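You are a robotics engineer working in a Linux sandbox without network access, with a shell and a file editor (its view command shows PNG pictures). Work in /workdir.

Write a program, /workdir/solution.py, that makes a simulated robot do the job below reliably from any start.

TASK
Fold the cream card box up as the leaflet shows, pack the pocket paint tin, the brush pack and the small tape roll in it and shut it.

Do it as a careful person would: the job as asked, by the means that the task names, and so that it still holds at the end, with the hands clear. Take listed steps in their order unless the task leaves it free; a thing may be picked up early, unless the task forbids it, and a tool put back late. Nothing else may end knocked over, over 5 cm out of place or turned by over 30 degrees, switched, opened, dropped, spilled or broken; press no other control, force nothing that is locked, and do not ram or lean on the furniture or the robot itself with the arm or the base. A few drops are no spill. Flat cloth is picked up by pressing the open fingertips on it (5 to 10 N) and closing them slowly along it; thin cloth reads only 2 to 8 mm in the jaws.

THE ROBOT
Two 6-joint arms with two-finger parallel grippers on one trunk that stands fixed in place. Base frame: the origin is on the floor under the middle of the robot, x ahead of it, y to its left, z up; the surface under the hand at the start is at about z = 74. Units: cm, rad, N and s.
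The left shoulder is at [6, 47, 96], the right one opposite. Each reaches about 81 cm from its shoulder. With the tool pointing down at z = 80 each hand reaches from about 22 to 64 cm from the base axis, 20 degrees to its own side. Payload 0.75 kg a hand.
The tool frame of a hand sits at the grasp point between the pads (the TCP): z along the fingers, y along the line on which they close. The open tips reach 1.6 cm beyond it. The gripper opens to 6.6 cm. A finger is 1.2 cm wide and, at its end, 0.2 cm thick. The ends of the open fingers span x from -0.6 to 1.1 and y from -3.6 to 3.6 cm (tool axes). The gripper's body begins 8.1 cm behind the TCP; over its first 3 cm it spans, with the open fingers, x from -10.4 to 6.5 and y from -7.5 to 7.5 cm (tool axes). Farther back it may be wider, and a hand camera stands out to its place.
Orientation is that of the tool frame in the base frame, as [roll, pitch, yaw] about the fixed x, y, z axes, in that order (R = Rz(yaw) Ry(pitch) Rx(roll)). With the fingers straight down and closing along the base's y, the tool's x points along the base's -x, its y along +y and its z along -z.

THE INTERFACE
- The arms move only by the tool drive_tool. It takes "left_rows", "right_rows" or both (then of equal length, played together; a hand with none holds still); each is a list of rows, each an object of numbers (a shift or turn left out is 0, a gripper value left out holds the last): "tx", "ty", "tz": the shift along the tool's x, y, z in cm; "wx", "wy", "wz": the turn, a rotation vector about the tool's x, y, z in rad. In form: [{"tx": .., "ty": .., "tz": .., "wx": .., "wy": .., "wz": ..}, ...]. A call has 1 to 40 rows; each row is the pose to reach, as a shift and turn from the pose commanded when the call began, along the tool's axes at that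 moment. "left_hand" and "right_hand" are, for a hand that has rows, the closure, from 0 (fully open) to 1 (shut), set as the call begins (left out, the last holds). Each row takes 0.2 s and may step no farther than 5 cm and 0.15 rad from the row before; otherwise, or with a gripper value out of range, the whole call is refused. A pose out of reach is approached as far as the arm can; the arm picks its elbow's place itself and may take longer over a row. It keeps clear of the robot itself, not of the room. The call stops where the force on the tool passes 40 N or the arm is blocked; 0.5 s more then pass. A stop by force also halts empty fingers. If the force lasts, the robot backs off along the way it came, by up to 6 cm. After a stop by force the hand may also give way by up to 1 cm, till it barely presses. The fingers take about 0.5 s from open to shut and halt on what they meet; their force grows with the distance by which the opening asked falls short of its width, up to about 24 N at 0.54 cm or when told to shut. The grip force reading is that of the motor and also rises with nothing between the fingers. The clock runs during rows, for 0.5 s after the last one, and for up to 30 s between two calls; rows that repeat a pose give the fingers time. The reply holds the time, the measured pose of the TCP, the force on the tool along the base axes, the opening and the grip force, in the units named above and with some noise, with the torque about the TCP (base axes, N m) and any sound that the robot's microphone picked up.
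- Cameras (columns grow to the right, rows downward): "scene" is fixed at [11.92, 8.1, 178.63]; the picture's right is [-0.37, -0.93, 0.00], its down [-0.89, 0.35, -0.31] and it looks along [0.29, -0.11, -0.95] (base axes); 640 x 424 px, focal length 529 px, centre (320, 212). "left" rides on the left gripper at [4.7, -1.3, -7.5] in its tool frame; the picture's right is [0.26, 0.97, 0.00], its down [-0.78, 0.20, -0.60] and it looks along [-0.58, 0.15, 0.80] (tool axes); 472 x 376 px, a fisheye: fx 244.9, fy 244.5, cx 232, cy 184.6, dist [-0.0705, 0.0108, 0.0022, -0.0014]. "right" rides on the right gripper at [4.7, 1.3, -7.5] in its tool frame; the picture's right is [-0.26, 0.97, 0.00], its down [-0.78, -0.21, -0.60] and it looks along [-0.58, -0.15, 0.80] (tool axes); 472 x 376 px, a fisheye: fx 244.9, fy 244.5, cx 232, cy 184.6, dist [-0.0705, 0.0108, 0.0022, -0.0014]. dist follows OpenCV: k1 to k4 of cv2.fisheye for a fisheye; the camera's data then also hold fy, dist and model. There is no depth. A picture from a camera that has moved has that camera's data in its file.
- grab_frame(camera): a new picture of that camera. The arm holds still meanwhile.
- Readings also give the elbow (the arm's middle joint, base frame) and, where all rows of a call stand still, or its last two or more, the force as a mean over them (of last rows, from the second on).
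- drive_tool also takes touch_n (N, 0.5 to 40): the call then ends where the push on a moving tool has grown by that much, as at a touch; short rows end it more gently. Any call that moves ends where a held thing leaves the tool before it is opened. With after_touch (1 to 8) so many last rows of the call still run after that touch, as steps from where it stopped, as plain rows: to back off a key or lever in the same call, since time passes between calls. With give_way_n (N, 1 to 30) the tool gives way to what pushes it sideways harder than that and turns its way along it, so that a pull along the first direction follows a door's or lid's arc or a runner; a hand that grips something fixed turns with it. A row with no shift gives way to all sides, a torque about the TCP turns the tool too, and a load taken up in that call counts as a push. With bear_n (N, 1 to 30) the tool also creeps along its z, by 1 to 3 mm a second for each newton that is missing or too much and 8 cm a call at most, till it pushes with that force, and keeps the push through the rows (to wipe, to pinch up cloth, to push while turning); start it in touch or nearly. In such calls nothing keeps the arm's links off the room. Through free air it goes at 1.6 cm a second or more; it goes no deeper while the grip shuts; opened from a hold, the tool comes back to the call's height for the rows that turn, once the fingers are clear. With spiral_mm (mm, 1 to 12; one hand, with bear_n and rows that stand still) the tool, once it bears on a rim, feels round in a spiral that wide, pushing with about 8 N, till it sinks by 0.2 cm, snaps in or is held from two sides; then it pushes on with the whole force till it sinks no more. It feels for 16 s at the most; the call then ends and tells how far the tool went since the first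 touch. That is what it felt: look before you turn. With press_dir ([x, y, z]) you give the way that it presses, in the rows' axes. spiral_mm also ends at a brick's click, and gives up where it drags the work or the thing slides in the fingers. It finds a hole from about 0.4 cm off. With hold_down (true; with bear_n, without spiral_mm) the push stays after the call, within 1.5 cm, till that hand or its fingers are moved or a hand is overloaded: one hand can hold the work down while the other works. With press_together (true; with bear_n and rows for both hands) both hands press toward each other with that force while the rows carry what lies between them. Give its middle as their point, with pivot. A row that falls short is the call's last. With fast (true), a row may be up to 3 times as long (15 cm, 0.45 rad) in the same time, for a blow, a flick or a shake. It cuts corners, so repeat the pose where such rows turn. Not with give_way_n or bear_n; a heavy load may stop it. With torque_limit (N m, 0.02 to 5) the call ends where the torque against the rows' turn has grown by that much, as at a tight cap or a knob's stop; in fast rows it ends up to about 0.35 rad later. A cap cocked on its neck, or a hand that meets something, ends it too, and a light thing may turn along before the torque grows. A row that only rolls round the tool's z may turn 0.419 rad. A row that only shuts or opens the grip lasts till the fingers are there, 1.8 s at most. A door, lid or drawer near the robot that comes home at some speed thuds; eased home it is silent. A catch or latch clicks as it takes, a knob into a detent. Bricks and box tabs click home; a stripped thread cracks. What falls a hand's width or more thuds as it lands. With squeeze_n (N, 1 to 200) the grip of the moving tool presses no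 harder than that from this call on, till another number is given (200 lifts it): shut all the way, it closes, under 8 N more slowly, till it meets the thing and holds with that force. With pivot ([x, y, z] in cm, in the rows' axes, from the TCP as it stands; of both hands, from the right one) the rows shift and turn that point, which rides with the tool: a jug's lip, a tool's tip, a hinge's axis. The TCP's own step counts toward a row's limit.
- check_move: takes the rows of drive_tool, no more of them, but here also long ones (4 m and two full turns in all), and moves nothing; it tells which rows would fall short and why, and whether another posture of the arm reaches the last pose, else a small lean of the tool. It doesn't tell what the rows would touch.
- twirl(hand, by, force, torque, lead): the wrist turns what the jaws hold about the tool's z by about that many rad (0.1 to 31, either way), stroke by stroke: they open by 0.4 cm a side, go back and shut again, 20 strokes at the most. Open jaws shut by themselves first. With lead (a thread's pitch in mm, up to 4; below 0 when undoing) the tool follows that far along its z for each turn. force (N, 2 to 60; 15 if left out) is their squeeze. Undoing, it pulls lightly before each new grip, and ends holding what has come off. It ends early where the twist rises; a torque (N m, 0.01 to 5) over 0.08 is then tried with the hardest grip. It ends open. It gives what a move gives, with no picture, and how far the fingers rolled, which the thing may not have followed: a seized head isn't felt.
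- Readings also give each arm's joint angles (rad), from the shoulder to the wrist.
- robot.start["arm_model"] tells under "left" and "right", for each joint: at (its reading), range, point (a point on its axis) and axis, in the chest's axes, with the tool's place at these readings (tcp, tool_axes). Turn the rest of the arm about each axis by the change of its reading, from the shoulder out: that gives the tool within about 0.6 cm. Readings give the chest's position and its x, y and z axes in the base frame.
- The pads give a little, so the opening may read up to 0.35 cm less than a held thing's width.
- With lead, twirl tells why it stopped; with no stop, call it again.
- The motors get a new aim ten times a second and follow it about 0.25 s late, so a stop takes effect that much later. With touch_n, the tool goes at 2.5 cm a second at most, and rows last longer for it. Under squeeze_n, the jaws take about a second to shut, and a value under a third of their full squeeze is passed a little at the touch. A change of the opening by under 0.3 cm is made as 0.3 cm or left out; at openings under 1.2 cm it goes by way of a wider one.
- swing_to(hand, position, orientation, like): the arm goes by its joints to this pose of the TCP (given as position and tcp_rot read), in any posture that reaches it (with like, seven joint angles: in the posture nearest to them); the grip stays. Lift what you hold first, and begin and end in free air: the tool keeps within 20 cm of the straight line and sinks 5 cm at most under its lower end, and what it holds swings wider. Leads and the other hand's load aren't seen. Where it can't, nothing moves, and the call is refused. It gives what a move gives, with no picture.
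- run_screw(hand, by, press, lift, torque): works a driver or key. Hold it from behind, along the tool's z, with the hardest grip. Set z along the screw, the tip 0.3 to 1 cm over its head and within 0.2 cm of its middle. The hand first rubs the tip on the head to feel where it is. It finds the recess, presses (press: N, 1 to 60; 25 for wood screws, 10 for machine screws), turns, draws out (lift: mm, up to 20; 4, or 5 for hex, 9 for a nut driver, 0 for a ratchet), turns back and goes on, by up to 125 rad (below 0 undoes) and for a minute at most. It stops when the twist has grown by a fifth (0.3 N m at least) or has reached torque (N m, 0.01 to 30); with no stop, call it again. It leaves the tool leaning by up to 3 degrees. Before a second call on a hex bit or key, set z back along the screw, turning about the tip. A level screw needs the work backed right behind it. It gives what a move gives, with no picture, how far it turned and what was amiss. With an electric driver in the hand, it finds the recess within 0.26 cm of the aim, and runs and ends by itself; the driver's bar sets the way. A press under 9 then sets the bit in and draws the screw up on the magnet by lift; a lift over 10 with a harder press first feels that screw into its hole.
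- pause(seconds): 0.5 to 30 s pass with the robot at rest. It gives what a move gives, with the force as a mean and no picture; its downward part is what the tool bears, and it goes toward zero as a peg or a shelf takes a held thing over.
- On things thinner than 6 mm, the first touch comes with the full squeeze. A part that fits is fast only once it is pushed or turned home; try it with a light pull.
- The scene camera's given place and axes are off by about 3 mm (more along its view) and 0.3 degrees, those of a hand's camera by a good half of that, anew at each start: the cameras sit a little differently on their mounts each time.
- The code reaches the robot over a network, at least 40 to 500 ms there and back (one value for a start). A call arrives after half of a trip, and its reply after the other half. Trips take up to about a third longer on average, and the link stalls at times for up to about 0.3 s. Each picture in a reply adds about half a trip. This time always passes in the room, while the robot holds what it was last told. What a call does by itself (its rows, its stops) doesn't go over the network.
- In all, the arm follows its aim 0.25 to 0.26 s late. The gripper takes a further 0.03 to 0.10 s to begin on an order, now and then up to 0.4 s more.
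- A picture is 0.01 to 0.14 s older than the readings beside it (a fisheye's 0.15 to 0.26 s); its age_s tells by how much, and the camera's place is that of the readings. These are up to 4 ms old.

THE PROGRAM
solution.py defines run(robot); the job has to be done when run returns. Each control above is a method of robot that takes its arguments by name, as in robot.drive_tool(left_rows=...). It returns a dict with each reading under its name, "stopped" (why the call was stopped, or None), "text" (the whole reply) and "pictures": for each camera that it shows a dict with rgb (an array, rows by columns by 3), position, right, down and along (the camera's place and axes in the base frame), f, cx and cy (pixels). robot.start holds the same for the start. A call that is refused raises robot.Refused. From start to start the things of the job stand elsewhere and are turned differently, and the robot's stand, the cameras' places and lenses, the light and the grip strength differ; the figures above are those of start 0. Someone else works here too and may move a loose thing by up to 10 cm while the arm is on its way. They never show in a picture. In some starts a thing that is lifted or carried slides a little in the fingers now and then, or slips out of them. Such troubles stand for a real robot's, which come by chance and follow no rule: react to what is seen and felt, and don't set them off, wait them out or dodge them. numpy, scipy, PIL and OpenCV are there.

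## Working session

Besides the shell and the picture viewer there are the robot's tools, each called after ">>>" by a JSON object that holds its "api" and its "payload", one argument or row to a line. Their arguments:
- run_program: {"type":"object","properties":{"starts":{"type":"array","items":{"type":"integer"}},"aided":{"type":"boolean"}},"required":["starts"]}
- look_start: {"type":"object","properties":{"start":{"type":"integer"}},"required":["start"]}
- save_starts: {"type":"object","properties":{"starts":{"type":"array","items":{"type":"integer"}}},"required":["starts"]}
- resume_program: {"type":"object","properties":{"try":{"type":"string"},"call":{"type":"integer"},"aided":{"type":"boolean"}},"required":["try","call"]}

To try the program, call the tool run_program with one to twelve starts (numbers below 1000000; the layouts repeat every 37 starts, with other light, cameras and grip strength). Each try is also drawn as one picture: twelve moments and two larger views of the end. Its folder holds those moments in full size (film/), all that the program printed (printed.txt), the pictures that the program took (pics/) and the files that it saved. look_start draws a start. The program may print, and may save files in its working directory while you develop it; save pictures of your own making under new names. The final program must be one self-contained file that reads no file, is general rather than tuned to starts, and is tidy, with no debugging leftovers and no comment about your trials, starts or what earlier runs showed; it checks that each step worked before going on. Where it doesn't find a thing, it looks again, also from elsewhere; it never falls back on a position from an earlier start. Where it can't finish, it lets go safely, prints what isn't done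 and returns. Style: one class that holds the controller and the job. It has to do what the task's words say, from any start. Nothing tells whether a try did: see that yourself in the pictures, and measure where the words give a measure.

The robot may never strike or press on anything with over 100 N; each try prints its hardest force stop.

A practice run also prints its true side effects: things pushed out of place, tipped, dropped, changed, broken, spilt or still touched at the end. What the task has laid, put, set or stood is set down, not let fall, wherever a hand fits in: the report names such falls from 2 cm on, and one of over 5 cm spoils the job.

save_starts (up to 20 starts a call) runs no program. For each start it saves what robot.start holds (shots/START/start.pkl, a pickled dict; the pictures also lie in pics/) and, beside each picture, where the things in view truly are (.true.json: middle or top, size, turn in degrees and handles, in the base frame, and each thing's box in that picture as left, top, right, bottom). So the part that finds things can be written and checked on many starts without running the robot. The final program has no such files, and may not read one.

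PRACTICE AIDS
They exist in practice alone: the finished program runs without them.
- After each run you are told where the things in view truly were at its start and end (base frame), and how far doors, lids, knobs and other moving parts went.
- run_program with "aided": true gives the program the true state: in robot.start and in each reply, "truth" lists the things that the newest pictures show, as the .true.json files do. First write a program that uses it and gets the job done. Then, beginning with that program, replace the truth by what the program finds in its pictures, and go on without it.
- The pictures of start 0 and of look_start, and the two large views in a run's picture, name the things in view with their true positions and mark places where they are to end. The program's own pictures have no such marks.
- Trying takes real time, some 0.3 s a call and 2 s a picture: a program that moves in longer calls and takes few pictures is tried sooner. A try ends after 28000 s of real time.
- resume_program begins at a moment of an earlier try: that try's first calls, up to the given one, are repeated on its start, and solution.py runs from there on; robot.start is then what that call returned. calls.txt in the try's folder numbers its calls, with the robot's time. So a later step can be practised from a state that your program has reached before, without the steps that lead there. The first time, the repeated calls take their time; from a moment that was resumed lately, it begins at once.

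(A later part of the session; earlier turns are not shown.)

```bash
cd /workdir/dev; cat p1.py p2.py
```

```text
import itertools
from contextlib import suppress
import numpy as np, cv2
from scipy.ndimage import map_coordinates
from scipy.optimize import least_squares
from scipy.spatial.distance import cdist
from scipy.spatial.transform import Rotation

HANDS = ('left', 'right')
def vec(*a): return np.array(a, float)
U, V, W = np.eye(3)
def unit(a): return a / (np.linalg.norm(a) + 1e-12)
def turn(axis, deg):
    x, y, z = axis; k = np.array([[0, -z, y], [z, 0, -x], [-y, x, 0]]); t = np.radians(deg)
    return np.eye(3) + np.sin(t) * k + (1 - np.cos(t)) * k @ k
def log_rot(R): return Rotation.from_matrix(R).as_rotvec()
def exp_rot(w): return Rotation.from_rotvec(w).as_matrix()
def upright(y): return np.column_stack([np.cross(y, -W), y, -W])
def lean(toward, deg): return turn(np.cross(W, toward), deg)
def heading(deg): return turn(W, deg) @ U
def sind(a): return np.sin(np.radians(a))
def cosd(a): return np.cos(np.radians(a))
def blur(image, pixels): return cv2.GaussianBlur(image, (0, 0), pixels)

TIP = vec(.25, 0, 1.6)
CORNERS = np.array([[.93, -3.37, 1.5], [.93, 3.37, 1.5]])
PLAY = vec(2.2, 20.5, 7, 3.5, 5, 5) * 1e-3
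STIFFNESS = vec(150, 200, 218, 45, 48, 20)
# in tool axes: balls (x, y, z, radius) that fill a finger and the body, and points up a finger's edges from its tip
FINGER = np.array([[.3, .3, .8, .55], [.3, .7, -.6, .9], [.4, 1.2, -2.4, 1.4], [.5, 1.7, -4.8, 2.0], [.5, 2.1, -7.6, 2.3]])
RIDGES = np.array([[x * (.6 + .13 * d), y * (.2 + .4 * d), -d] for x in (1, -1) for y in (0, 1) for d in np.arange(0, 5, .2)])
BODY = np.array([[x, y, -10.5, 2.3] for x in (-1.2, 1.2) for y in (-5.4, -1.8, 1.8, 5.4)] + [[5, 1, -8, 1.7], [5, -1, -8, 1.7], [-4.5, 0, -12.5, 2.4],
                [-8, 0, -11.3, 3.1], [0, 0, -15, 3.6], [0, 0, -20, 4.]])

def mirrored(half): return half + [(-u, v) for u, v in half[::-1]]
def make_panels():
    """name: (parent, point on the hinge, outward direction, outline), all in the flat blank"""
    p = {'base': (None, None, None, mirrored([(8.65, -8.15), (8.65, 8.15)])),
         'front': ('base', (0, -8.15), -V, mirrored([(8.75, -13.06), (8.75, -8.15)])),
         'rim': ('front', (0, -13.06), -V, mirrored([(8.4, -13.76), (8.4, -13.06)])),
         'inner': ('rim', (0, -13.76), -V, mirrored([(3, -18.4), (3.2, -18.7), (6.2, -18.7), (6.4, -18.4), (8.15, -18.4), (8.3, -13.76)])),
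         'back': ('base', (0, 8.15), V, mirrored([(8.75, 8.15), (8.75, 13.06)])),
         'lid': ('back', (0, 13.06), V, mirrored([(8.3, 13.06), (8.3, 28.4)])),
         'flap': ('lid', (0, 28.4), V, mirrored([(7.8, 28.4), (6.65, 32.58)]))}
    for name, s in (('near', -1), ('far', 1)):
        def side(points): return [(s * u, v) for u, v in points][::s]
        p[name] = ('base', (s * 8.65, 0), s * U, side([(8.65, -7.82), (13.6, -7.82), (13.6, 7.82), (8.65, 7.82)]))
        p[name + ' front ear'] = (name, (s * 11, -7.82), -V, side([(8.9, -13.8), (12.4, -13.8), (13.45, -11.8), (13.45, -7.82), (8.9, -7.82)]))
        p[name + ' back ear'] = (name, (s * 11, 7.82), V, side([(8.9, 7.82), (13.45, 7.82), (13.45, 11.5), (12.4, 13.5), (8.9, 13.5)]))
        p[name + ' wing'] = ('lid', (s * 8.2, 21), s * U, side([(8.3, 13.85), (9.3, 14.2), (10.3, 15.05), (11.3, 16.4), (12.33, 18.35), (12.33, 26.3), (8.3, 27.8)]))
    return p
PANELS = make_panels()
HINGES = list(PANELS)[1:]
def lineage(name): return [name] + lineage(PANELS[name][0]) if PANELS[name][0] else []
CARRIES = np.array([[n in lineage(m) for n in HINGES] for m in PANELS])

def rest_angle(most):
    """Where a crease springs back to after it has been bent over that far."""
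    return .62 * (most - 14)

def make_edges():
    """Points along the panels' outlines: panel number, point, tangent, outward normal, and whether the card is cut there."""
    rows = []
    for i, name in enumerate(PANELS):
        outline = np.array(PANELS[name][3]); others = [np.float32(PANELS[n][3]) for n in PANELS if n != name]
        for a, b in zip(outline, np.roll(outline, -1, 0)):
            t = unit(b - a); n = t[::-1] * [1, -1]
            if cv2.pointPolygonTest(np.float32(outline), tuple((a + b) / 2 + n * .05), False) > 0: n = -n
            for s in np.arange(.4, np.linalg.norm(b - a) - .3, .5):
                p = a + t * s
                rows.append([i, *p, .15, *t, 0, *n, 0, all(cv2.pointPolygonTest(o, tuple(p + n * .02), False) < 0 for o in others)])
    rows = np.array(rows)
    return rows[:, 0].astype(int), rows[:, 1:4], rows[:, 4:7], rows[:, 7:10], rows[:, 10] > 0
EDGES = make_edges()

def hull_planes(outline):
    """Rows (nu, nv, -limit) of the half planes that bound a panel."""
    hull = cv2.convexHull(np.float32(outline))[:, 0]; t = np.roll(hull, -1, 0) - hull
    n = t[:, ::-1] * [1, -1] / np.linalg.norm(t, axis=1)[:, None]
    return np.resize(np.column_stack([n, -(n * hull).sum(1)]), (10, 3))
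HULLS = np.array([hull_planes(p[3]) for p in PANELS.values()])

# what the estimate holds: joint offsets, cameras' seats, the joints' slack in one picture, the box's place, its hinges
JOINTS = {'left': slice(0, 6), 'right': slice(6, 12)}
SEAT = {'left': slice(12, 18), 'right': slice(18, 24), 'scene': slice(24, 30)}
SLACK, PLACE, FOLDS = slice(30, 36), slice(36, 39), slice(39, 39 + len(HINGES))

# the things to pack: size, and the place in the box (u, v, turn, how far short of it each is lowered)
SIZES = {'brush pack': vec(10.5, 3.4, 1.6), 'paint tin': vec(9, 4.6, 1.7), 'tape roll': vec(5.1, 5.1, 1.8)}
BERTHS = {'brush pack': (0, 5.1, 0, 2), 'paint tin': (-3, -1.1, 90, .7), 'tape roll': (3.4, -1.6, 0, 0)}
def footprint(name, pose):
    """The outline on the table of a thing at pose (x, y, turn in degrees)."""
    a = np.arange(0, 360, 15)
    shape = np.column_stack([cosd(a), sind(a)] if name == 'tape roll' else [(1, -1, -1, 1), (1, 1, -1, -1)])
    return shape * SIZES[name][:2] / 2 @ turn(W, pose[2])[:2, :2].T + pose[:2]

class Packer:
    def __init__(self, robot):
        self.robot = robot
        self.last = dict(robot.start)
        self.arm = {}
        for h in HANDS:
            m = robot.start['arm_model'][h]
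            used = [i for i, r in enumerate(m['range']) if r[1] > r[0]]
            axes = np.array(m['axis'])[used]
            chest = np.array(robot.start['chest position'])
            self.arm[h] = dict(used=used, at=np.array(m['at'])[used], range=np.array(m['range'])[used],
                               point=np.array(m['point'])[used] + chest, axis=axes / np.linalg.norm(axes, axis=1)[:, None],
                               tcp=np.array(m['tcp']) + chest, R=Rotation.from_matrix(np.array(m['tool_axes']).T).as_matrix())
        self.x = np.zeros(FOLDS.stop)
        self.P = np.diag(np.r_[[.02, .02, .02, .04, .04, .04] * 2, [.15, .15, .25, .004, .004, .004] * 2, .3, .3, .6, [.006] * 3, np.zeros(9 + len(HINGES))] ** 2)
        self.mount = {}
        for h in HANDS:
            (p, R), (eye, axes) = self.read(h), self.given(robot.start['pictures'][h])
            self.mount[h] = R.T @ (eye - p), R.T @ axes
        self.aim = {h: (self.read(h)[0], upright(V)) for h in HANDS}
        self.bias, self.trims = {h: np.zeros(6) for h in HANDS}, {h: 0 for h in HANDS}
        self.goal = {h: self.tip(h) for h in HANDS}
        self.way = {h: np.zeros(6) for h in HANDS}
        self.push = {h: np.zeros(3) for h in HANDS}
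        self.table, self.near, self.dice, self.mishaps, self.firm, self.shut, self.watcher = 74., 0., np.random.default_rng(0), 0, False, False, None
        self.blocks, self.items, self.packed, self.load, self.heard, self.astray, self.norm = [], {}, [], None, '', set(), {}

    # ---- arm model
    def fk(self, h, q):
        a = self.arm[h]; R = np.eye(3); t = np.zeros(3); points = []; axes = []
        for point, axis, dq in zip(a['point'], a['axis'], q - a['at']):
            points.append(R @ point + t); axes.append(R @ axis)
            step = turn(axis, np.degrees(dq)); t = t + R @ (point - step @ point); R = R @ step
        p = R @ a['tcp'] + t
        return p, R @ a['R'], np.vstack([np.cross(axes, p - np.array(points)).T, np.array(axes).T])

    def posture(self, h, p, R):
        """Joint angles for a TCP pose in closed form, and the reach that is left (cm)."""
        a = self.arm[h]; shoulder, elbow, wrist = a['point'][[1, 2, 4]]
        upper, fore = np.linalg.norm(elbow - shoulder), np.linalg.norm(wrist - elbow)
        def angles(w, R):
            d = w - shoulder; r = min(np.linalg.norm(d), upper + fore - .3)
            waist = np.arctan2(d[1], d[0]); out = heading(np.degrees(waist)); across = np.cross(W, out)
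            rise = np.arctan2(d[2], np.hypot(d[0], d[1])) + np.arccos(np.clip((upper**2 + r * r - fore**2) / (2 * upper * r), -1, 1))
            bend = np.arccos(np.clip((r * r - upper**2 - fore**2) / (2 * upper * fore), -1, 1))
            f = out * np.cos(rise - bend) + W * np.sin(rise - bend); pitch = unit(np.cross(f, R[:, 2]))
            return (vec(waist, -rise, bend, np.arctan2(np.cross(across, pitch) @ f, across @ pitch), np.arccos(np.clip(f @ R[:, 2], -1, 1)),
                        np.arctan2(np.cross(pitch, R[:, 1]) @ R[:, 2], pitch @ R[:, 1])), np.array([W, across, across, f, pitch, R[:, 2]]))
        w = p + R @ a['R'].T @ (wrist - a['tcp'])
        home, axes = angles(wrist, a['R'])
        return a['at'] + (angles(w, R)[0] - home) * np.sign((axes * a['axis']).sum(1)), upper + fore - np.linalg.norm(w - shoulder)

    def ik(self, h, p, R):
        q, spare = self.posture(h, p, R)
        for _ in range(2 if spare > .5 else 0):
            p1, R1, J = self.fk(h, q)
            q = q + np.linalg.solve(J.T @ J + 1e-4 * np.eye(6), J.T @ np.r_[p - p1, log_rot(R @ R1.T)])
        return q

    def read(self, h):
        return np.array(self.last[h + '_position']), Rotation.from_euler('xyz', self.last[h + '_tcp_rot']).as_matrix()

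    def joints(self, h): return self.ik(h, *self.read(h)) + self.x[JOINTS[h]]

    def tip(self, h):
        p, R, _ = self.fk(h, self.joints(h))
        return p + R @ TIP, R

    def gap(self, h): return self.last[h + '_finger_gap']

    # ---- motion
    def call(self, name, **args):
        reply = getattr(self.robot, name)(**args)
        self.last.update(reply); self.heard += reply['text'].partition('heard')[2]
        return reply

    @staticmethod
    def between(a, b, n):
        w = log_rot(a[1].T @ b[1])
        return [(a[0] + (b[0] - a[0]) * i / n, a[1] @ exp_rot(w * i / n)) for i in range(1, n + 1)]

    @staticmethod
    def steps(a, b, shift, angle):
        return int(max(np.linalg.norm(b[0] - a[0]) / shift, np.linalg.norm(log_rot(a[1].T @ b[1])) / angle) - 1e-6) + 1

    def lead(self, h, q, way, force):
        """How far the joints' aim has to lie ahead of q for friction, weight and the force that the hand is to exert."""
        J = self.fk(h, q)[2]; stretch = np.hypot(*J[:2, 0]) / 10 - 5.2
        return way * (PLAY + vec(0, .002, 0, 0, 0, 0) * stretch) + self.bias[h] - vec(0, .005, 0, 0, 0, 0) * stretch + J[:3].T @ force / 100 / STIFFNESS

    def trim(self, h):
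        """Learn the joints' standing error from a slow move that ended in free air."""
        q = self.joints(h); self.trims[h] += 1
        error = self.ik(h, *self.aim[h]) + self.x[JOINTS[h]] - q - self.lead(h, q, self.way[h], np.zeros(3))
        self.note('trim', h, np.round(error * 1e3), np.round(self.bias[h] * 1e3))
        self.bias[h] += np.clip(error / min(self.trims[h], 4), -.03 / self.trims[h] - .002, .03 / self.trims[h] + .002)

    def move(self, h, poses, step=3., swing=.12, push=None, rows=1, grip=None, ease=0, **options):
        """Lead the fingertips through poses, allowing for the joints' play and for the push wanted at the end."""
        path = [self.goal[h]]
        for pose in poses:
            if pose is not poses[-1] and self.steps(path[-1], pose, .05, .003) == 1: continue
            path += self.between(path[-1], pose, max(rows, self.steps(path[-1], pose, step, swing)))
        for _ in range(ease): path.insert(-1, self.between(path[-2], path[-1], 2)[0])
        qs = [self.ik(h, p - R @ TIP, R) for p, R in path]
        if push is None: qs[0] = self.joints(h)
        force = np.zeros(3) if push is None else push
        way, mark, aims = self.way[h].copy(), qs[0].copy(), [self.aim[h]]
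        for i, q in enumerate(qs):
            ahead = qs[min(i + 1, len(qs) - 1)]
            moved = np.abs(ahead - mark) > vec(1, 1, 1.5, 3, 3, 5) * 1e-3
            way[moved] = np.sign(ahead - mark)[moved]; mark[moved] = ahead[moved]
            f = self.push[h] + (force - self.push[h]) * i / (len(qs) - 1)
            aim = self.fk(h, q - self.x[JOINTS[h]] + self.lead(h, q, way, f))[:2]
            aims += self.between(aims[-1], aim, self.steps(aims[-1], aim, 4.8, .145))
        self.way[h], self.push[h], self.goal[h] = way, force, path[-1]
        if grip is not None: options[h + '_hand'] = float(np.clip(1 - grip / 6.6, 0, 1))
        for i in range(1, len(aims), 40):
            p0, R0 = self.aim[h]
            table = [dict(zip(('tx', 'ty', 'tz', 'wx', 'wy', 'wz'), map(float, np.r_[R0.T @ (p - p0), log_rot(R0.T @ R)]))) for p, R in aims[i:i + 40]]
            self.aim[h] = aims[i:i + 40][-1]
            reply = self.call('drive_tool', **{h + '_rows': table}, **options); stopped = reply['stopped']
            if 'out of reach' in reply['text']: self.astray.add(h)
            if stopped:
                self.astray.update(HANDS)
                other = HANDS[h == 'left']; kept = self.goal[other], self.push[other]
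                for k in HANDS: self.aim[k], self.goal[k], self.way[k], self.push[k] = self.read(k), self.tip(k), np.zeros(6), np.zeros(3)
                if self.load or 'held thing' not in stopped: raise InterruptedError(stopped)
                self.move(other, [kept[0]], push=kept[1])
                return self.move(h, path[min(np.argmin([self.steps(self.goal[h], pose, .01, .001) for pose in path]) + 1, len(path) - 1):], step, swing, push, **options)
            if 'out of reach' in reply['text'] and np.linalg.norm(self.read(h)[0] - self.aim[h][0]) > 5:
                self.aim[h], self.goal[h] = self.read(h), self.tip(h)
                raise InterruptedError('the arm falls short')

    def go(self, h, p, R=None, **options):
        return self.move(h, [(p, self.goal[h][1] if R is None else R)], **options)

    def shift(self, h, d, **options): return self.go(h, self.goal[h][0] + d, **options)

    def grip(self, h, gap, rows=4, **options):
        push = self.push[h] if self.push[h].any() else None
        return self.shift(h, 0, grip=gap, rows=rows, push=push, **options)

    def travel(self, h, p, R, height=9., **options):
        """Back out along the fingers to a height over the table, swing across clear of the other hand, and go in along the fingers."""
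        watcher, self.watcher = self.watcher, None
        if watcher not in (h, None): self.park(watcher)
        p0, R0 = self.goal[h]
        routes = []
        for extra, aside, early in itertools.product((0, 6, 12), (0, 9, 18), (1, .4, 2.5)):
            a, b = (self.reachable(h, self.lifted(x, r, height + extra), r) for x, r in ((p0, R0), (p, R)))
            routes.append((extra + aside * .8 + 2 * (early != 1), lambda a=a, b=b, aside=aside, early=early: self.route(h, a, R0, b, R, aside, early), None))
        other = self.hand_balls(HANDS[h == 'left'])
        score, poses, _ = self.ranked(h, routes, max(self.gap(h), options.get('grip', 0)), enough=1., avoid=other, panels=self.standing())[0]
        if score > 12: self.note('travel', h, round(score))
        if p0[2] < self.table + 6 and options.get('grip', 0) > self.gap(h) + 1: self.move(h, [poses.pop(0)])
        self.move(h, poses + [(p, R)], step=4., swing=.14, ease=3, **options)
        if np.linalg.norm(self.tip(h)[0] - p) > 1.2: self.shift(h, 0, rows=2)

    def route(self, h, a, Ra, b, Rb, aside, early):
        qa, qb = self.ik(h, a - Ra @ TIP, Ra), self.ik(h, b - Rb @ TIP, Rb)
        n = int(max((np.linalg.norm(b - a) + 2 * aside) / 4, np.abs(qb - qa).max() / .2)) + 1
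        poses = [(a, Ra)]
        for t in np.arange(1, n) / n:
            R = self.fk(h, qa + (qb - qa) * t**early)[1]
            poses.append((self.reachable(h, a + (b - a) * t + self.toward(h, b) * aside * np.sin(np.pi * t), R), R))
        return poses + [(b, Rb)]

    def park(self, h):
        """Out of the other hand's way, on the hand's own side."""
        s = 1 if h == 'left' else -1
        places = [(d, [(vec(30, np.clip(self.O[1] + 4 + s * (29 + d), -40, 46), self.table + 17), upright(heading(90 - s * 58)))], None) for d in (0, 6, 12, 18, 24)]
        p, R = self.ranked(h, places, 6.6, enough=1., avoid=self.hand_balls(HANDS[h == 'left']))[0][1][0]
        if h == self.watcher: self.watcher = None
        if h in self.astray: self.gauge(h)
        if np.linalg.norm(p - self.goal[h][0]) > 3: self.travel(h, p, R)
        if self.gap(h) < 6: self.grip(h, 6.6, rows=2, squeeze_n=200)

    def gauge(self, h):
        """A stop shifts the commanded pose; the same approach to the same pose as before the first stop tells by how much."""
        s = 1 if h == 'left' else -1
        p, R = vec(30, 4 + s * 30, self.table + 20), upright(heading(90 - s * 58))
        start, turned, _ = self.fk(h, self.ik(h, p - R @ TIP, R) - .07)
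        self.travel(h, start + turned @ TIP, turned)
        self.go(h, p, R, rows=5, ease=2); self.wait(.5)
        (p, R), (aim, axes) = self.read(h), self.aim[h]
        change = np.r_[p - aim, log_rot(R @ axes.T)]; change -= self.norm.setdefault(h, change.copy())
        self.note('gauge', h, change * [1, 1, 1, 57, 57, 57])
        self.aim[h] = aim + change[:3], exp_rot(change[3:]) @ axes
        self.astray.discard(h)

    def reachable(self, h, p, R):
        short = 2.3 - self.posture(h, p - R @ TIP, R)[1]
        return p + max(short, 0) * unit((self.arm[h]['point'][1] - p + 21 * R[:, 2]) * vec(1, 1, 0))

    # ---- room
    def elbow(self, h, wrist):
        shoulder, elbow, end = self.arm[h]['point'][[1, 2, 4]]
        upper, fore, r = np.linalg.norm([elbow - shoulder, end - elbow, wrist - shoulder], axis=1)
        d = (wrist - shoulder) / r; along = min((upper**2 + r * r - fore**2) / (2 * r), upper)
        return shoulder + d * along + unit(W - d * d[2]) * np.sqrt(max(upper**2 - along**2, 0))

    def balls(self, h, p, R, gap):
        """Balls (x, y, z, radius) that fill the fingers, the hand's body and the forearm."""
        b = np.vstack([FINGER + [0, gap / 2, 0, 0], (FINGER + [0, gap / 2, 0, 0]) * [1, -1, 1, 1], BODY])
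        wrist = p - 21.6 * R[:, 2]; forearm = wrist + np.outer((.16, .33, .5, .7), self.elbow(h, wrist) - wrist)
        return np.column_stack([np.vstack([p + (b[:, :3] - TIP) @ R.T, forearm]), np.r_[b[:, 3], [6.3] * 4]])

    def arm_balls(self, h):
        p, R = self.goal[h]; wrist = p - 21.6 * R[:, 2]; elbow = self.elbow(h, wrist)
        return np.column_stack([np.vstack([np.linspace(wrist, elbow, 9), np.linspace(elbow, self.arm[h]['point'][1], 7)]), np.full(16, 5.)])

    def hand_balls(self, h): return self.balls(h, *self.goal[h], self.gap(h))

    def lifted(self, p, R, height=9.): return p + R[:, 2] * max(self.table + height - p[2], 0) / min(R[2, 2], -.6)

    def swept(self, h, poses, gap):
        """The room that a hand takes in poses, and over the first and the last of them."""
        ends = [(self.lifted(p, R), R, *rest) for p, R, *rest in (poses[0], poses[-1])]
        return np.vstack([self.balls(h, *(*pose, gap)[:3]) for pose in poses + ends])

    def margin(self, h, poses, gap, avoid=None, panels=(), items=()):
        """The least room (cm) that the poses leave: to the end of reach, joint stops, furniture, panels and the balls avoid."""
        least = 9.
        low, high = self.arm[h]['range'].T
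        before = None
        for p, R, *_ in poses:
            q, spare = self.posture(h, p - R @ TIP, R)
            least = min(least, spare - 1.2, 10 * (min((q - low).min(), (high - q).min(), q[4] - .25) - .05))
            if before is not None and np.abs(q - before).max() > 2.5: return -9.
            before = q
        if least < -3: return least
        b = np.stack([self.balls(h, *(*pose, gap)[:3]) for pose in poses])
        least = min(least, (b[:, 10:, 2] - b[:, 10:, 3]).min() - self.table, (b[:, [4, 9], 2] - 2.3).min() - self.table + 1)
        b = b.reshape(-1, 4)
        for centre, axes, half in self.blocks + [self.panel_block(n) for n in panels] + [self.item_block(n) for n in items]:
            d = np.abs((b[:, :3] - centre) @ axes) - half
            least = min(least, (np.linalg.norm(np.maximum(d, 0), axis=1) + np.minimum(d.max(1), 0) - b[:, 3]).min() + (.5 if half[2] < .2 else 0))
        if avoid is not None:
            least = min(least, (np.linalg.norm(b[:, None, :3] - avoid[:, :3], axis=2) - b[:, None, 3] - avoid[:, 3]).min())
        return least

    def ranked(self, h, options, gap, keep=1, enough=1.5, **room):
        """options are (cost, poses, tag); gives the best as (cost with a penalty for lack of room, poses, tag)."""
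        best = []
        for cost, poses, tag in sorted(options, key=lambda o: o[0]):
            if len(best) == keep and cost > best[-1][0]: break
            if callable(poses): poses = poses()
            m = self.margin(h, poses, gap, **room)
            best = sorted(best + [(cost + 15 * max(0, enough - m) + 60 * max(0, -m), poses, tag)], key=lambda o: o[0])[:keep]
        return best

    def toward(self, h, p): return unit((self.arm[h]['point'][1] - p) * vec(1, 1, 0))

    def attitudes(self, h, p, leans=(0, 12, 24, 34, 44)):
        """(cost, R) of the ways a shut hand may stand over a point."""
        home = self.toward(h, p)
        for deg in leans:
            for side in (0, 30, -30, 60, -60, 90, -90) if deg else (0,):
                for roll in (0, 45, -45, 90, -90, 135, -135):
                    yield deg * .6 + abs(side) * .06 + abs(roll) * .05, lean(turn(W, side) @ home, deg) @ upright(turn(W, roll - 90) @ home)

    def standing(self, *but): return [n for n in PANELS if n not in but and self.panel_block(n)[0][2] > self.table + .6]

    def team(self, work, gap, spots):
        """work: {hand: options}; spots(tag): (cost, u, v) where the other hand may hold the card down. Gives both hands' parts."""
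        best, panels = None, self.standing()
        options = sorted([(*o, h) for h in work for o in self.ranked(h, work[h], gap, keep=6)], key=lambda o: o[0])
        def whim(): return self.dice.random() * 7 * self.mishaps
        if options[0][0] > 36: self.relocate(work, gap, options[0][0])
        for cost, poses, tag, h in options:
            if best and cost + 10 > best[0]: break
            other = HANDS[h == 'left']
            holds = [(c + extra + whim(), [(self.at(u, v, .3), R)], (u, v)) for extra, u, v in spots(tag) if self.at(u, v)[0] > self.near + 2
                     for c, R in self.attitudes(other, self.at(u, v))]
            c, hold, spot = self.ranked(other, holds, 0, avoid=self.swept(h, poses, gap), panels=panels)[0]
            c += whim()
            if not best or cost + c < best[0]: best = cost + c, h, tag, other, hold[0], cost, spot
        self.note('team', best[1], round(best[5]), round(best[0] - best[5]), best[6], 'lean', np.round(self.B.T @ -best[4][1][:, 2], 2))
        return best[1:5]

    def press(self, h, p, force):
        """Lower the shut fingers from just above p until they push on it."""
        R = self.goal[h][1]; p = p + W * (.5 * abs(R[2, 0]) + .2 * abs(R[2, 1]))
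        self.go(h, p + W * 2, grip=0, squeeze_n=200, rows=3)
        self.go(h, p + W * .8, step=.6)
        self.go(h, p, step=.3, push=-3 * W)
        self.shift(h, 0, push=-force * W, rows=3)
        if self.tip(h)[0][2] > p[2] + 1: raise InterruptedError('the hand has met something else')

    def hover(self, h, p, R):
        """Come near a point of the box, see that it still lies there, and shut the fingers."""
        self.travel(h, p - R[:, 2] * 7.5, R, grip=4)
        self.look(h)
        self.grip(h, 0, rows=1, squeeze_n=200)

    def hold(self, h, p, R, force=20):
        spot = self.B.T @ (p - self.O)
        self.hover(h, p, R)
        self.press(h, self.at(*spot), force)

    def settle(self, h, d, **options):
        """A slow move through free air that ends at rest."""
        self.shift(h, d, step=.4, ease=2, **options); self.trim(h)

    def let_go(self, h):
        self.shift(h, 1. * W, step=.3)

    def note(self, *a): pass
```

```bash
cd /workdir/dev; cat p5.py
```

```text
    # ---- folding
    def hinge(self, name, along):
        """A point on a flat-lying panel's hinge, and the panel's outward direction, in the base frame."""
        _, (u, v), out, _ = PANELS[name]
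        return self.at(*(vec(u, along, .15) if out[0] else vec(along, v, .15))), self.B @ out

    @staticmethod
    def pad(p, R, out, gap, finger=1):
        """The pose that puts the end of the outer (1) or inner (-1) finger at p."""
        return p - R[:, 1] * np.sign(R[:, 1] @ out) * finger * gap / 2, R

    def pad_now(self, h, out, finger=1):
        p, R = self.tip(h)
        return p + R[:, 1] * np.sign(R[:, 1] @ out) * finger * self.gap(h) / 2

    @staticmethod
    def arc(pivot, out, radius, deg, off=0.):
        return pivot + (radius * cosd(deg) + off * sind(deg)) * out + (radius * sind(deg) - off * cosd(deg)) * W

    def bear(self, h, name, along, width, R, gap, force):
        """Set a fingertip on the table and press it against a flat panel's edge; gives the point that the tip then has to swing about."""
        pivot, out = self.hinge(name, along)
        edge = pivot + out * width; edge[2] = self.table
        self.go(h, *self.pad(edge + out * .8 + W * 1.5, R, out, gap), step=1.5, ease=2, grip=gap)
        self.go(h, *self.pad(edge + out * .7 + W * (.5 * abs(R[2, 0]) + .1), R, out, gap), step=.4, push=-5 * W)
        edge[2] = self.pad_now(h, out)[2]
        self.go(h, *self.pad(edge + out * .1, R, out, gap), step=.3, push=-4 * W - 5 * out)
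        self.shift(h, 0, push=-force * out - 3 * W, rows=5)
        self.goal[h] = self.tip(h)[0], R
        return self.pad_now(h, out) - out * width, out

    def pry(self, h, name, along, width, R, force):
        """Drag a flat panel's edge up along its arc with the fingertip."""
        pivot, out = self.bear(h, name, along, width, R, 6.6, force)
        for marks, push in (((4, 10, 16, 21), force), ((27, 33), force - 3), ((40, 48), force - 7)):
            self.move(h, [self.pad(self.arc(pivot, out, width, a), R, out, 6.6) for a in marks], step=.3, push=-push * out)
            self.wait(2.5)
            if (self.goal[h][0] - self.tip(h)[0]) @ out > 1.8: break
        self.goal[h], self.push[h] = (self.tip(h)[0], R), np.zeros(3)
        self.move(h, [self.pad(pivot + out * a + W * z, R, out, 6.6) for a, z in ((width, 3), (width + 1, 3))], step=.8)

    def pry_options(self, name, width, alongs, sweep, hands=HANDS, aside=4.):
        """The ways to pry a panel up at one place on its edge and then, nearer the hand's own side, lead the pad through sweep."""
        work = {h: [] for h in hands}
        for h, along, sideways, flip in itertools.product(hands, alongs, (0, 10, 20, 30, 38, -10, -20, -30), (1, -1)):
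            pivot, out = self.hinge(name, along)
            side = np.cross(W, out); side *= np.sign(side @ self.toward(h, pivot))
            R = lean(out, 7) @ lean(side, sideways) @ upright(out * flip)
            then = np.clip(along + aside * np.sign(side @ (self.hinge(name, along + 1)[0] - pivot)), min(alongs), max(alongs))
            poses = [(*self.pad(pivot + out * a + W * z, R, out, 6.6), 6.6) for a, z in ((width + .8, 0), (width * .6, width * .7), (-.5, 3))]
            poses += [(*self.pad(self.hinge(name, then)[0] + out * a + W * z, R, out, 3.3), 3.3) for a, z in [(width + .8, .4)] + sweep]
            work[h].append((abs(sideways - 10) * .7 + abs(along - np.mean(alongs)) * .5, poses, (along, then, R, sideways)))
        return work

    def scoop(self, h, name, along, width, R):
        """Get behind a panel that has been pried up, and carry its edge along on the pad."""
        (pivot, out), (M, t) = self.hinge(name, along), self.placed(name)
        edge = self.at(*(M @ self.B.T @ (pivot + out * width - self.O) + t)) - pivot
        reach, low = min(edge @ out + 1.5, width + 1), max(edge[2] - 2.2, .2)
        self.move(h, [self.pad(pivot + out * reach + W * z, R, out, 3.3) for z in (6.5, low + .8)], step=1.5, grip=3.3)
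        self.shift(h, -.8 * W, step=.4, push=-2 * W)
        marks = [(a, z) for a, z in ((20, 1.2), (35, 1.4), (50, 1.5), (65, 1.5)) if width * cosd(a) < reach or a == 65]
        self.move(h, [self.pad(self.arc(pivot, out, width, a) - out * .2 - W * z, R, out, 3.3) for a, z in marks], step=.6, push=-2 * out)

    def start_fold(self, name, width, alongs, sweep, holds, **options):
        """Hold the card, and get the other hand's finger behind a panel; gives both hands, the hinge and the finger's attitude."""
        h, (along, then, R, *info), other, hold = self.team(self.pry_options(name, width, alongs, sweep, **options), 6.6, lambda tag: holds(tag[0]))
        self.note(name, along, then, info)
        self.park(h); self.hold(other, *hold)
        self.shift(other, 0, push=-20 * W + 6 * self.hinge(name, along)[1])
        for tries, force in enumerate((14, 14, 17, 17, 0)):
            pivot, out = self.hinge(name, along)
            self.travel(h, *self.pad(pivot + out * (width + 2) + 7 * W, R, out, 6.6), grip=6.6, height=7, squeeze_n=200)
            self.look(h, *[name][:tries])
            if self.angle[name] + sum(self.angle[n] for n in ('rim', 'front') if name == 'inner') > 10: break
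            if not force: raise InterruptedError(f'the {name} panel stays flat')
            self.pry(h, name, along, width, R, force); self.bend(**{name: 15})
        self.scoop(h, name, then, width, R)
        return h, other, *self.hinge(name, then), R

    def fold(self, name, width, to, alongs, holds, force=3):
        """Raise a flat panel and bend it far enough over for it to stay standing."""
        r = width - 1.1
        h, other, pivot, out, R = self.start_fold(name, width, alongs, [(0, r), (r * cosd(to), r * sind(to))], holds)
        corner, aim, bent = .55 * abs(R[2, 0]) * W, min(to, 144), 0
        def reach(r, a, off=0): return self.pad(self.arc(pivot, out, r, a, off) + corner * np.clip((a - 85) / 40, 0, 1), R, out, 3.3)
        self.move(h, [reach(r, a, .2) for a in np.linspace(85, aim, 5)], step=.8, push=-3 * W * (to > 120))
        for _ in range(10):
            self.wait(2)
            d = self.pad_now(h, out) - corner - pivot; before, bent = bent, np.degrees(np.arctan2(d[2], d @ out)) % 360 + 4
            self.note('bent', round(bent))
            if bent > to - 2: break
            aim = min(max(aim + 7 * (bent < before + 3), min(bent + 12, to + 4)), bent + 30)
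            self.move(h, [reach(r, aim, .2)], step=.4, rows=2, push=-force * W * (to > 120))
        self.wait(2)
        self.move(h, [reach(r + .2, a, .4) for a in np.linspace(to - 20, to * .6 - 28, 4)], step=1.5)
        self.bend(**{name: max(rest_angle(to), self.angle[name])}, **{n: -33 for n in HINGES if n.endswith(' ear') and PANELS[n][0] == name})
        self.park(h); self.let_go(other)

    def wall_point(self, u, front, rim, roll, r, off=0.):
        """A point on the inner wall's outer face, when it is rolled over by roll, of which the rim's crease takes its part."""
        M, t = self.placed('inner', dict(self.angle, front=front, rim=rim, inner=roll - rim))
        return self.at(*(M @ vec(u, -13.76 - r, -.1 - off) + t))

    def raise_front(self):
        """Break the inner wall's crease while the table still backs the rim, then stand the front wall up."""
        sweep = [(0, 1.5), (-4, 5.5), (-8.5, 6)]
        h, other, _, out, R = self.start_fold('inner', 4.64, (-2, 0, 2), sweep, self.base_spots, hands=('right',), aside=0)
        u = (self.B.T @ (self.goal[h][0] - self.O))[0]
        self.move(h, [self.pad(self.wall_point(u, 2, 11, roll, r), R, out, 3.3) for roll, r in ((76, 3.1), (92, 2.9), (105, 2.7))], step=.6, push=-2 * W - 2 * out)
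        self.wait(2)
        pivot, _ = self.bear(h, 'front', u, 5.75, R, 5, 14)
        for marks, push in (((4, 10, 16, 21), 14), ((27, 33, 40), 9), ((50, 62, 72), 3)):
            self.move(h, [self.pad(self.arc(pivot, out, 5.6, a) - W * np.interp(a, (30, 72), (0, 1.2)), R, out, 5) for a in marks], step=.3, push=-push * out)
            self.wait(1.5)
        self.go(h, *self.pad(self.at(u, -8.6, 4.2), R, out, 5), step=.4, push=-2.5 * out)
        self.wait(4)
        self.move(h, [self.pad(self.at(u, v, w), R, out, 5) for v, w in ((-10, 4.5), (-13, 5.5))], step=1.)
        self.bend(front=51, rim=4, inner=44)
        self.shift(h, 5 * W)
        self.park(h); self.let_go(other)

    @staticmethod
    def base_spots(_): return [(c, 0, v) for c, v in ((0, 3.5), (1, 1.5), (2, 5.5), (2, -.5))]

    def comb(self, h, u, R):
        """Roll the inner wall down with one open finger; the other, once it is below the rim, keeps the front wall upright."""
        out, angle = -self.B[:, 1], self.angle
        first = angle['rim'] + angle['inner']
        def stroke(front, roll, tilt, off=0.):
            roll = max(roll, first); r = np.interp(roll, (100, 140), (2.7, 3.4))
            p = self.wall_point(u, front, max(angle['rim'], np.interp(roll, (45, 110, 168), (10, 30, 50))), roll, r, off)
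            clear = np.interp(p[2] - self.table - 4 * sind(tilt), (3.6, 4.4), (.15, .9))
            gap = 5.2 if front < 90 else np.clip((self.at(u, -8.3 - clear) - p) @ out / cosd(tilt), 1.5, 5.2)
            return self.pad(p, lean(out, tilt) @ R, out, gap, -1), gap, (out * (12 * -sind(front + roll) + 4 * cosd(front + roll)) + W * (12 * cosd(front + roll) + 4 * sind(front + roll))) / r
        def behind(front, gap, off=.15): return self.pad(self.arc(self.at(u, -8.15, .15), out, 3.9, front, off), lean(out, 28) @ R, out, gap)
        if first < 85:
            self.move(h, [self.pad(self.at(u, -16, 11.5), lean(out, 14) @ R, out, 5.2, -1)], step=2.)
            self.move(h, [stroke(angle['front'], 0, 14, off)[0] for off in (2.5, 1)], grip=5.2, step=1.5)
            self.move(h, [stroke(*mark, 14)[0] for mark in ((angle['front'], 0), (angle['front'] + 15, first + 15), (80, first + 20), (87, first + 25))], step=.8)
        else:
            p, S = behind(angle['front'], 6.6, .8)
            self.move(h, [(p - 5 * S[:, 2], S), (p, S)], step=1.5, ease=2)
            self.move(h, [behind(a, 6.6) for a in np.linspace(angle['front'], 90, 4)], step=.6, push=-3 * out)
            for gap in (5.4, 4.3, 3.4): self.move(h, [behind(90, gap)], grip=gap, rows=4, push=-3 * out)
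        for roll, tilt in ((97, 14), (110, 14), (122, 12), (134, 9), (145, 6), (156, 3), (168, 0)):
            pose, gap, push = stroke(90, roll, tilt)
            if roll > (first + 25 if first < 85 else max(first, 115)): self.move(h, [pose], grip=gap, rows=5, step=.5, push=push)

    def roll_in(self, h='right', other='left'):
        """Comb the inner wall down and pinch the double wall, while the other hand holds the base."""
        along, out = self.B[:, 0], -self.B[:, 1]
        def pinch(u, R): return self.at(u, -7.75, 1.3), R
        def room(p, R): return np.vstack([self.balls(h, p + z * W, R, 2) for z in (.5, 3, 5.5)])
        combs = [(c * .5 + abs(u), [(self.at(u, -15, 7), lean(out, 14) @ R, 5.2), (self.at(u, -6.5, 5), lean(out, 14) @ R, 5.2), (*pinch(u, R), 1.5)], (u, R))
                 for u in (0, -1.5, 1.5, -3, 3) for c, R in self.squared(out, (0, 8, 16, 24))]
        presses = [(a * .1 + b * .5 + abs(abs(w) - 6), [(p, S), (p - 5 * S[:, 2], S)], (w, S))
                   for w in (-7, -5.5, 5.5, 7) for a in (10, 20, 30, 40) for b in (0, 10, 20, 30) for flip in (1, -1)
                   for p, S in [(self.at(w, -7.55, 5.3), lean(along * np.sign(w), a) @ lean(-out, b) @ upright(along * flip))]]
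        work = [(cost + c * .6, poses, (*tag, *press)) for cost, poses, tag in self.ranked(h, combs, 5.2, keep=24)
                for c, _, press in self.ranked(other, presses, 0, enough=1.5, avoid=room(*pinch(*tag)), panels=['near', 'far'])]
        _, (u, R, w, S), _, hold = self.team({h: work}, 5.2, self.base_spots)
        self.note('ridge', u, w, np.round(self.B.T @ S[:, 2], 2), np.round(self.B.T @ R[:, 2], 2))
        self.park(h); self.hold(other, *hold)
        self.travel(h, self.at(u, -10, 13.5), R, grip=6.6, squeeze_n=200)
        self.look(h)
        self.comb(h, u, R)
        self.go(h, *pinch(u, R), step=.4)
        self.grip(h, 0, rows=8, squeeze_n=200)
        self.note('pinch', self.gap(h))
        if not .5 < self.gap(h) < 2.2: raise InterruptedError('the double wall is not in the fingers')
        self.close_wall(h, other)
        self.let_go(other)
        self.lock_tabs(h, other, w, S)
        self.firm = 'click' in self.heard
        self.bend(**(dict(front=88, rim=88, inner=92) if self.firm else dict(rim=30, inner=80)))
        self.shift(h, 4 * W)

    def close_wall(self, h, other):
        """The tabs may catch on the base short of their slots; lifting the pinched wall a little frees them."""
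        low = self.goal[h][0]
        self.shift(other, 0, push=-12 * W, rows=2)
        self.go(h, self.tip(h)[0], push=0 * W, rows=3)
        for _ in range(8):
            self.wait(7)
            if self.gap(h) < 1: break
            self.shift(h, .1 * W, push=3.5 * W, rows=2)
        self.go(h, low, step=.4)
        if self.gap(h) > 1.3: raise InterruptedError('the double wall does not close')

    def lock_tabs(self, h, other, u, S):
        """One hand presses the ridge while the other draws the inner wall down till its tabs stand in their slots; then both press."""
        out, low = -self.B[:, 1], self.goal[h][0]
        def press(hand, spot, force):
            """The force is that of the reading, which must stay under the arm's limit."""
            for _ in range(4):
                missing = force - np.linalg.norm(self.last[hand + '_force']) if self.push[hand].any() else 8
                if missing < 2 or self.tip(hand)[0][2] < spot[2] - .9: break
                self.go(hand, spot, push=(self.push[hand][2] - min(missing, 10) * .7) * W, step=.4, rows=4); self.wait(1)
        def over(hand, spot):
            self.go(hand, spot + 1.3 * W, step=.6)
            return spot + out * ((spot - self.tip(hand)[0]) @ out) * .7
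        self.bend(front=90, rim=58, inner=122)
        self.travel(other, self.at(u, -7.8, 5.2) - 7 * S[:, 2], S, grip=4); self.wait(.5)
        self.take_in(self.view(other), (), (.35, .35, .02))
        ridge = self.at(u, -7.8, 5.2)
        self.go(other, ridge + 3 * W, grip=0, rows=3)
        press(other, over(other, ridge), 29)
        if 'click' not in self.heard: self.shift(h, 0, push=-20 * W, rows=4); self.wait(8)
        here = self.tip(h)[0]
        self.go(h, here, push=0 * W, rows=4)
        beside = vec(*(here + out * ((ridge - here) @ out) / 2)[:2], ridge[2])
        self.go(h, vec(*beside[:2], here[2] + 1), grip=2.4, rows=6, squeeze_n=200)
        self.go(h, beside + 1.8 * W, step=.6); self.grip(h, 0, rows=3)
        beside = over(h, beside)
        for force in (20, 30):
            press(h, beside, force); self.wait(3)
            if 'click' in self.heard: break
        self.go(h, beside + 2 * W, step=.6); self.go(other, ridge + 3 * W - 2 * out, step=.6)

    def press_rim(self, h, force):
        """Lay the back of the shut fingers on the front wall's rim."""
        out = self.B[:, 1]
        def rest(): return self.at(0, -6.9, 4.75)
        S = self.best(h, [(c, [(rest(), lean(out, -40) @ R)], lean(out, -40) @ R) for c, R in self.squared(out)], 0)
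        self.hover(h, rest(), S)
        self.go(h, rest() + 2 * W); self.go(h, rest() + .5 * W, step=.6); self.go(h, rest(), step=.3, push=-force * W); self.wait(2)

    def wait(self, seconds): self.call('pause', seconds=seconds)

    def fold_side(self, name, to):
        s = PANELS[name][2][0]
        self.fold(name, 4.95, to, (-5.5, -3, 0, 3, 5.5), lambda v: [(c, -s * u, v) for c, u in ((0, 3), (1, 5), (0, 1), (1, -1))], 8)

    def right_side(self, name):
        """Push a side upright again; the crease's friction keeps it there."""
        s = PANELS[name][2][0]
        def touch(a, v, R):
            M, t = self.placed(name, dict(self.angle, **{name: a}))
            return self.at(*(M @ vec(s * 13.6, v, -.7) + t)) + 1.4 * R[:, 2], R
        first = min(self.angle[name], 78) - 18
        work = {h: [(c, [touch(a, v, R) for a in (first, 95)], (v, R)) for v in (-4, 0, 4) for c, R in self.attitudes(h, self.at(s * 9, v), (0, 12, 24, 32))] for h in HANDS}
        h, (v, R), other, hold = self.team(work, 0, self.any_spots)
        self.park(h); self.hold(other, *hold, force=15)
        self.travel(h, *touch(first, v, R), grip=0)
        self.move(h, [touch(95, v, R)], step=.4, push=-2 * s * self.B[:, 0])
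        self.wait(2)
        self.move(h, [touch(70, v, R)], step=.5)
        self.bend(**{name: 91})
        self.park(h); self.let_go(other)

    def any_spots(self, _):
        return [(0, u, v) for u in (-4, 0, 4) for v in (-4, 0, 4)] + [(14, 0, 10.5), (25, 0, 16)] + [(14, 0, -10.5), (25, 0, -16)] * bool(self.angle['front'] < 5)

    def straddle_ear(self, name, a, tilt, flip, clear=0.):
        """The pose in which one open finger touches the ear's outer face, turned by a, and the other the side's inner face."""
        side, (_, v), out, _ = PANELS[name]
        angles = dict(self.angle, **{side: 83, name: a})
        (M, t), (N, n) = self.placed(name, angles), self.placed(side, angles)
        inward, along = self.B @ N[:, 2] * vec(1, 1, 0), -self.B @ out
        p, roll = self.at(*(M @ vec(PANELS[side][2][0] * 11, v + out[1] * 3.8, -.8) + t)), 0
        p[2] = self.table + np.interp(a, (60, 120), (3, 1.3))
        def under_edge(X, R, t):
            local = ((X - self.O) @ self.B - t) @ R
            return local[np.abs(local[:, 0]) < max(13.6, np.abs(local[:, 0]).min() + .1)]
        for _ in range(7):
            y = along * cosd(roll) + inward * sind(roll)
            R = lean(np.cross(W, y) * -np.sign(np.cross(W, along)[0]), tilt) @ upright(unit(y) * flip)
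            pusher, prop = (under_edge(p + y * d + (RIDGES * [1, k * flip, 1]) @ R.T, *plane) for d, k, plane in ((0, -1, (M, t)), (6.6, 1, (N, n))))
            middle = under_edge(p[None], M, t)[0]
            move = self.B @ M @ vec(0, v + out[1] * 3.8 - middle[1], -clear - pusher[:, 2].max()) * vec(1, 1, 0)
            p = p + move
            roll = np.clip(roll + 9.5 * (.3 + clear + np.interp(a, (80, 130), (0, 1)) - prop[:, 2].min() - move @ inward), -70, 70)
        return p + y * 3.3, R

    def fold_ear(self, name, to):
        """The side would tip and wedge the ear against the card below it, so one finger props it while the other leads the ear round."""
        first = self.angle[name]
        def sweep(tag, angles): return [self.straddle_ear(name, a, *tag) for a in angles]
        options = [(tilt * .6, poses, (tilt, flip)) for tilt in (0, 10, 18, 25, 32) for flip in (1, -1)
                   for poses in [[self.straddle_ear(name, first, tilt, flip, .9)] + sweep((tilt, flip), np.linspace(first, to, 5))]]
        h, tag, other, hold = self.team(dict.fromkeys(HANDS, options), 6.6, self.any_spots)
        self.note(name, tag)
        self.park(h); self.hold(other, *hold, force=15)
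        p, R = self.straddle_ear(name, first, *tag, .9)
        self.travel(h, p - 7 * R[:, 2], R, grip=6.6, squeeze_n=200)
        self.look(h)
        self.go(h, *self.straddle_ear(name, first, *tag, .9), step=1., ease=1)
        self.move(h, sweep(tag, np.linspace(first, to, 16)), step=.8)
        self.wait(4)
        self.move(h, sweep(tag, np.linspace(to - 20, to * .62 - 30, 5)), step=1.5)
        self.bend(**{name: rest_angle(to)})
        self.park(h); self.let_go(other)

    def fold_wing(self, name, to):
        s = PANELS[name][2][0]
        self.fold(name, 4.13, to, (20, 22.3, 24.5), lambda v: [(abs(w - v) * 4 + c, -s * u, w) for w in (16, 18, 20, 22.3, 24.5) for c, u in ((0, 3), (0, 5), (1, 0))])

    def fold_flap(self, name, to):
        self.fold('flap', 4.18, to, (-4, 0, 4), lambda u: [(c + abs(w - u) * 2, w, v) for c, v in ((0, 23), (2, 21), (5, 19)) for w in (-4, -2, 0, 2, 4)])

    def lid_point(self, back, lid, r, inside=0.):
        M, t = self.placed('lid', dict(self.angle, back=back, lid=lid))
        return self.at(*(M @ vec(0, 13.06 + r, inside) + t))

    def best(self, h, options, gap, **room):
        cost, _, tag = self.ranked(h, options, gap, **room)[0]
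        self.note('best', h, round(cost))
        return tag

    def squared(self, out, sideways=(0, 10, 20, 30)):
        """(cost, R) of the ways the jaws may close along out."""
        side = np.cross(W, out)
        return [(abs(deg), lean(side, deg) @ upright(out * flip)) for flip in (1, -1) for deg in sorted({*sideways, *(-d for d in sideways)})]

    def flap_point(self, back, lid, flap, r, inside=0.):
        M, t = self.placed('flap', dict(self.angle, back=back, lid=lid, flap=flap))
        return self.at(*(M @ vec(0, 28.4 + r, inside) + t))

    def lift_lid(self, h, to=52):
        out, flap = self.B[:, 1], self.angle['flap']
        def held(back, R):
            lid, bend = min(back / 4, 9), flap + 6 - back * .35
            return self.flap_point(back, lid, bend, 2.2, .15), lean(out, 90 - back - lid - bend) @ R
        R = self.best(h, [(c, [held(0, R), held(to, R)], R) for c, R in self.squared(out, (0,))], 3)
        p, S = held(0, R)
        self.travel(h, p - 4 * S[:, 2], S, grip=3)
        self.go(h, p, step=1.5, ease=2)
        self.grip(h, 0, rows=8, squeeze_n=9)
        self.move(h, [held(a, R) for a in np.linspace(0, to, 7)[1:]], step=1.2, push=2 * W)
        self.wait(4)
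        self.move(h, [held(a, R) for a in (38, 24)], step=1.5)
        self.bend(back=rest_angle(to))
        self.grip(h, 4, squeeze_n=200)
        self.shift(h, -6 * self.goal[h][1][:, 2])

    def raise_lid(self, h, other):
        """Stand the back wall up and tip the lid forward; one finger ends on the lid, the other behind the wall."""
        out = self.B[:, 1]
        def behind(back, lid, r):
            slope = max(back + lid, 78)
            p = self.lid_point(back, lid, 15.3) - (out * cosd(slope) + W * sind(slope)) * (15.3 - r) + out * .2
            return p + W * max(0, self.table + .6 - p[2])
        self.park(h); self.press_rim(other, 14)
        if self.angle['back'] < 12: self.lift_lid(h)
        R = self.best(h, [(c, [(p, lean(out, 42) @ R) for p in (self.at(0, 30, 1.5), behind(88, 12, 12), self.at(0, 6, 6.5))], lean(out, 42) @ R) for c, R in self.squared(out, (0,))], 0)
        def lead(gap, *marks, **options):
            for m in marks: self.move(h, [self.pad(behind(*m), R, out, gap, -1)], grip=gap, **options)
        back, lid = self.angle['back'], self.angle['lid']
        if back < 35:
            self.travel(h, self.at(0, 33, 3), R, grip=0); self.go(h, self.at(0, 31, .8))
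            lead(0, (10, 0, 12), (24, 0, 11), (36, 7, 11), (50, 10, 11), (64, 12, 11.5), (78, 12, 12.3), (88, 12, 8), step=1.2)
            lead(1.5, (88, 12, 8), rows=2); lead(4, (88, 12, 8), rows=2); lead(6.6, (88, 12, 8), (90, 20, 6.5), (90, 35, 6), step=1.2)
        else:
            self.travel(h, *self.pad(behind(back, lid, 7) + 3 * out, R, out, 6.6, -1), grip=6.6)
            lead(6.6, (back, lid, 7), (70, lid, 6.5), (86, lid, 6), step=.8)
        lid = np.clip(lid + 8, 55, 66)
        lead(6.6, (90, lid, 5.1 / sind(lid)), step=.4, push=-2 * out - 2 * W)
        self.shift(h, 0, push=-1.5 * W, rows=2)
        self.bend(back=89, lid=lid)
        if self.tip(h)[0][2] > self.goal[h][0][2] + .7: raise InterruptedError('the lid does not come down')
        self.let_go(other); self.shift(other, -5 * out + W)

    def tuck(self, h):
        """Take the corner between lid and flap in the jaws, bend the flap under, lower it into the box and press the lid home."""
        out = self.B[:, 1]
        def straddle(lid, flap, r, R):
            a, b = self.lid_point(89, lid, 12.6), self.flap_point(89, lid, flap, r)
            d = a - b
            return (a + b) / 2, lean(out, -np.degrees(np.arctan2(d[2], d @ out))) @ R, np.linalg.norm(d)
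        R = self.best(h, [(c, [straddle(a, f, 3.3, R) for a, f in ((55, 50), (78, 108))], R) for c, R in self.squared(out, (0,))], 4)
        lid, flap = max(self.angle['lid'] + 3, 60), np.clip(self.angle['flap'], 60, 70) - 14
        marks = [(lid - 8, flap, 3.6), (lid, flap, 3.6), (lid + 2, flap + 14, 3.6), (max(lid + 3, 67), 80, 3.5), (max(lid + 4, 69), 96, 3.3), (max(lid + 5, 71), 110, 3.2)]
        ajar = [(70, 55, 3.6), (74, 62, 3.6), (75, 85, 3.2)]
        p, S, _ = straddle(*(ajar if lid > 73 else marks)[0], R)
        self.travel(h, p - 4 * S[:, 2], S, grip=6.6, height=16, squeeze_n=200)
        for marks in (ajar if lid > 73 else marks, ajar, ajar):
            for mark in marks + [(75, 110, 3.1), (79.5, 108, 2.8), (83, 104, 2.1)]:
                p, S, gap = straddle(*mark, R)
                self.go(h, p, S, grip=gap, rows=5, step=.5, push=3 * out if mark[1] > 75 else None)
            self.bend(back=89, lid=83, flap=92)
            for a, deg, gap in ((84, 25, gap), (85, 12, 4.5), (86, 5, 6.6), (88, 0, 6.6), (90, 0, 6.6), (92, 0, 6.6), (93.5, 0, 6.6), (95, 0, 6.6)):
                self.move(h, [self.pad(self.lid_point(89, a, 12.6), lean(out, -deg) @ R, out, gap)], grip=gap, rows=3, step=.4, push=-3 * W)
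                if self.last[h + '_force'][2] > 17: break
            self.wait(2)
            self.shut = self.pad_now(h, out)[2] < self.table + 5.7
            self.shift(h, 2.5 * W, step=.3)
            if self.shut: break
        self.bend(back=88, lid=93 if self.shut else 80, flap=88)
```

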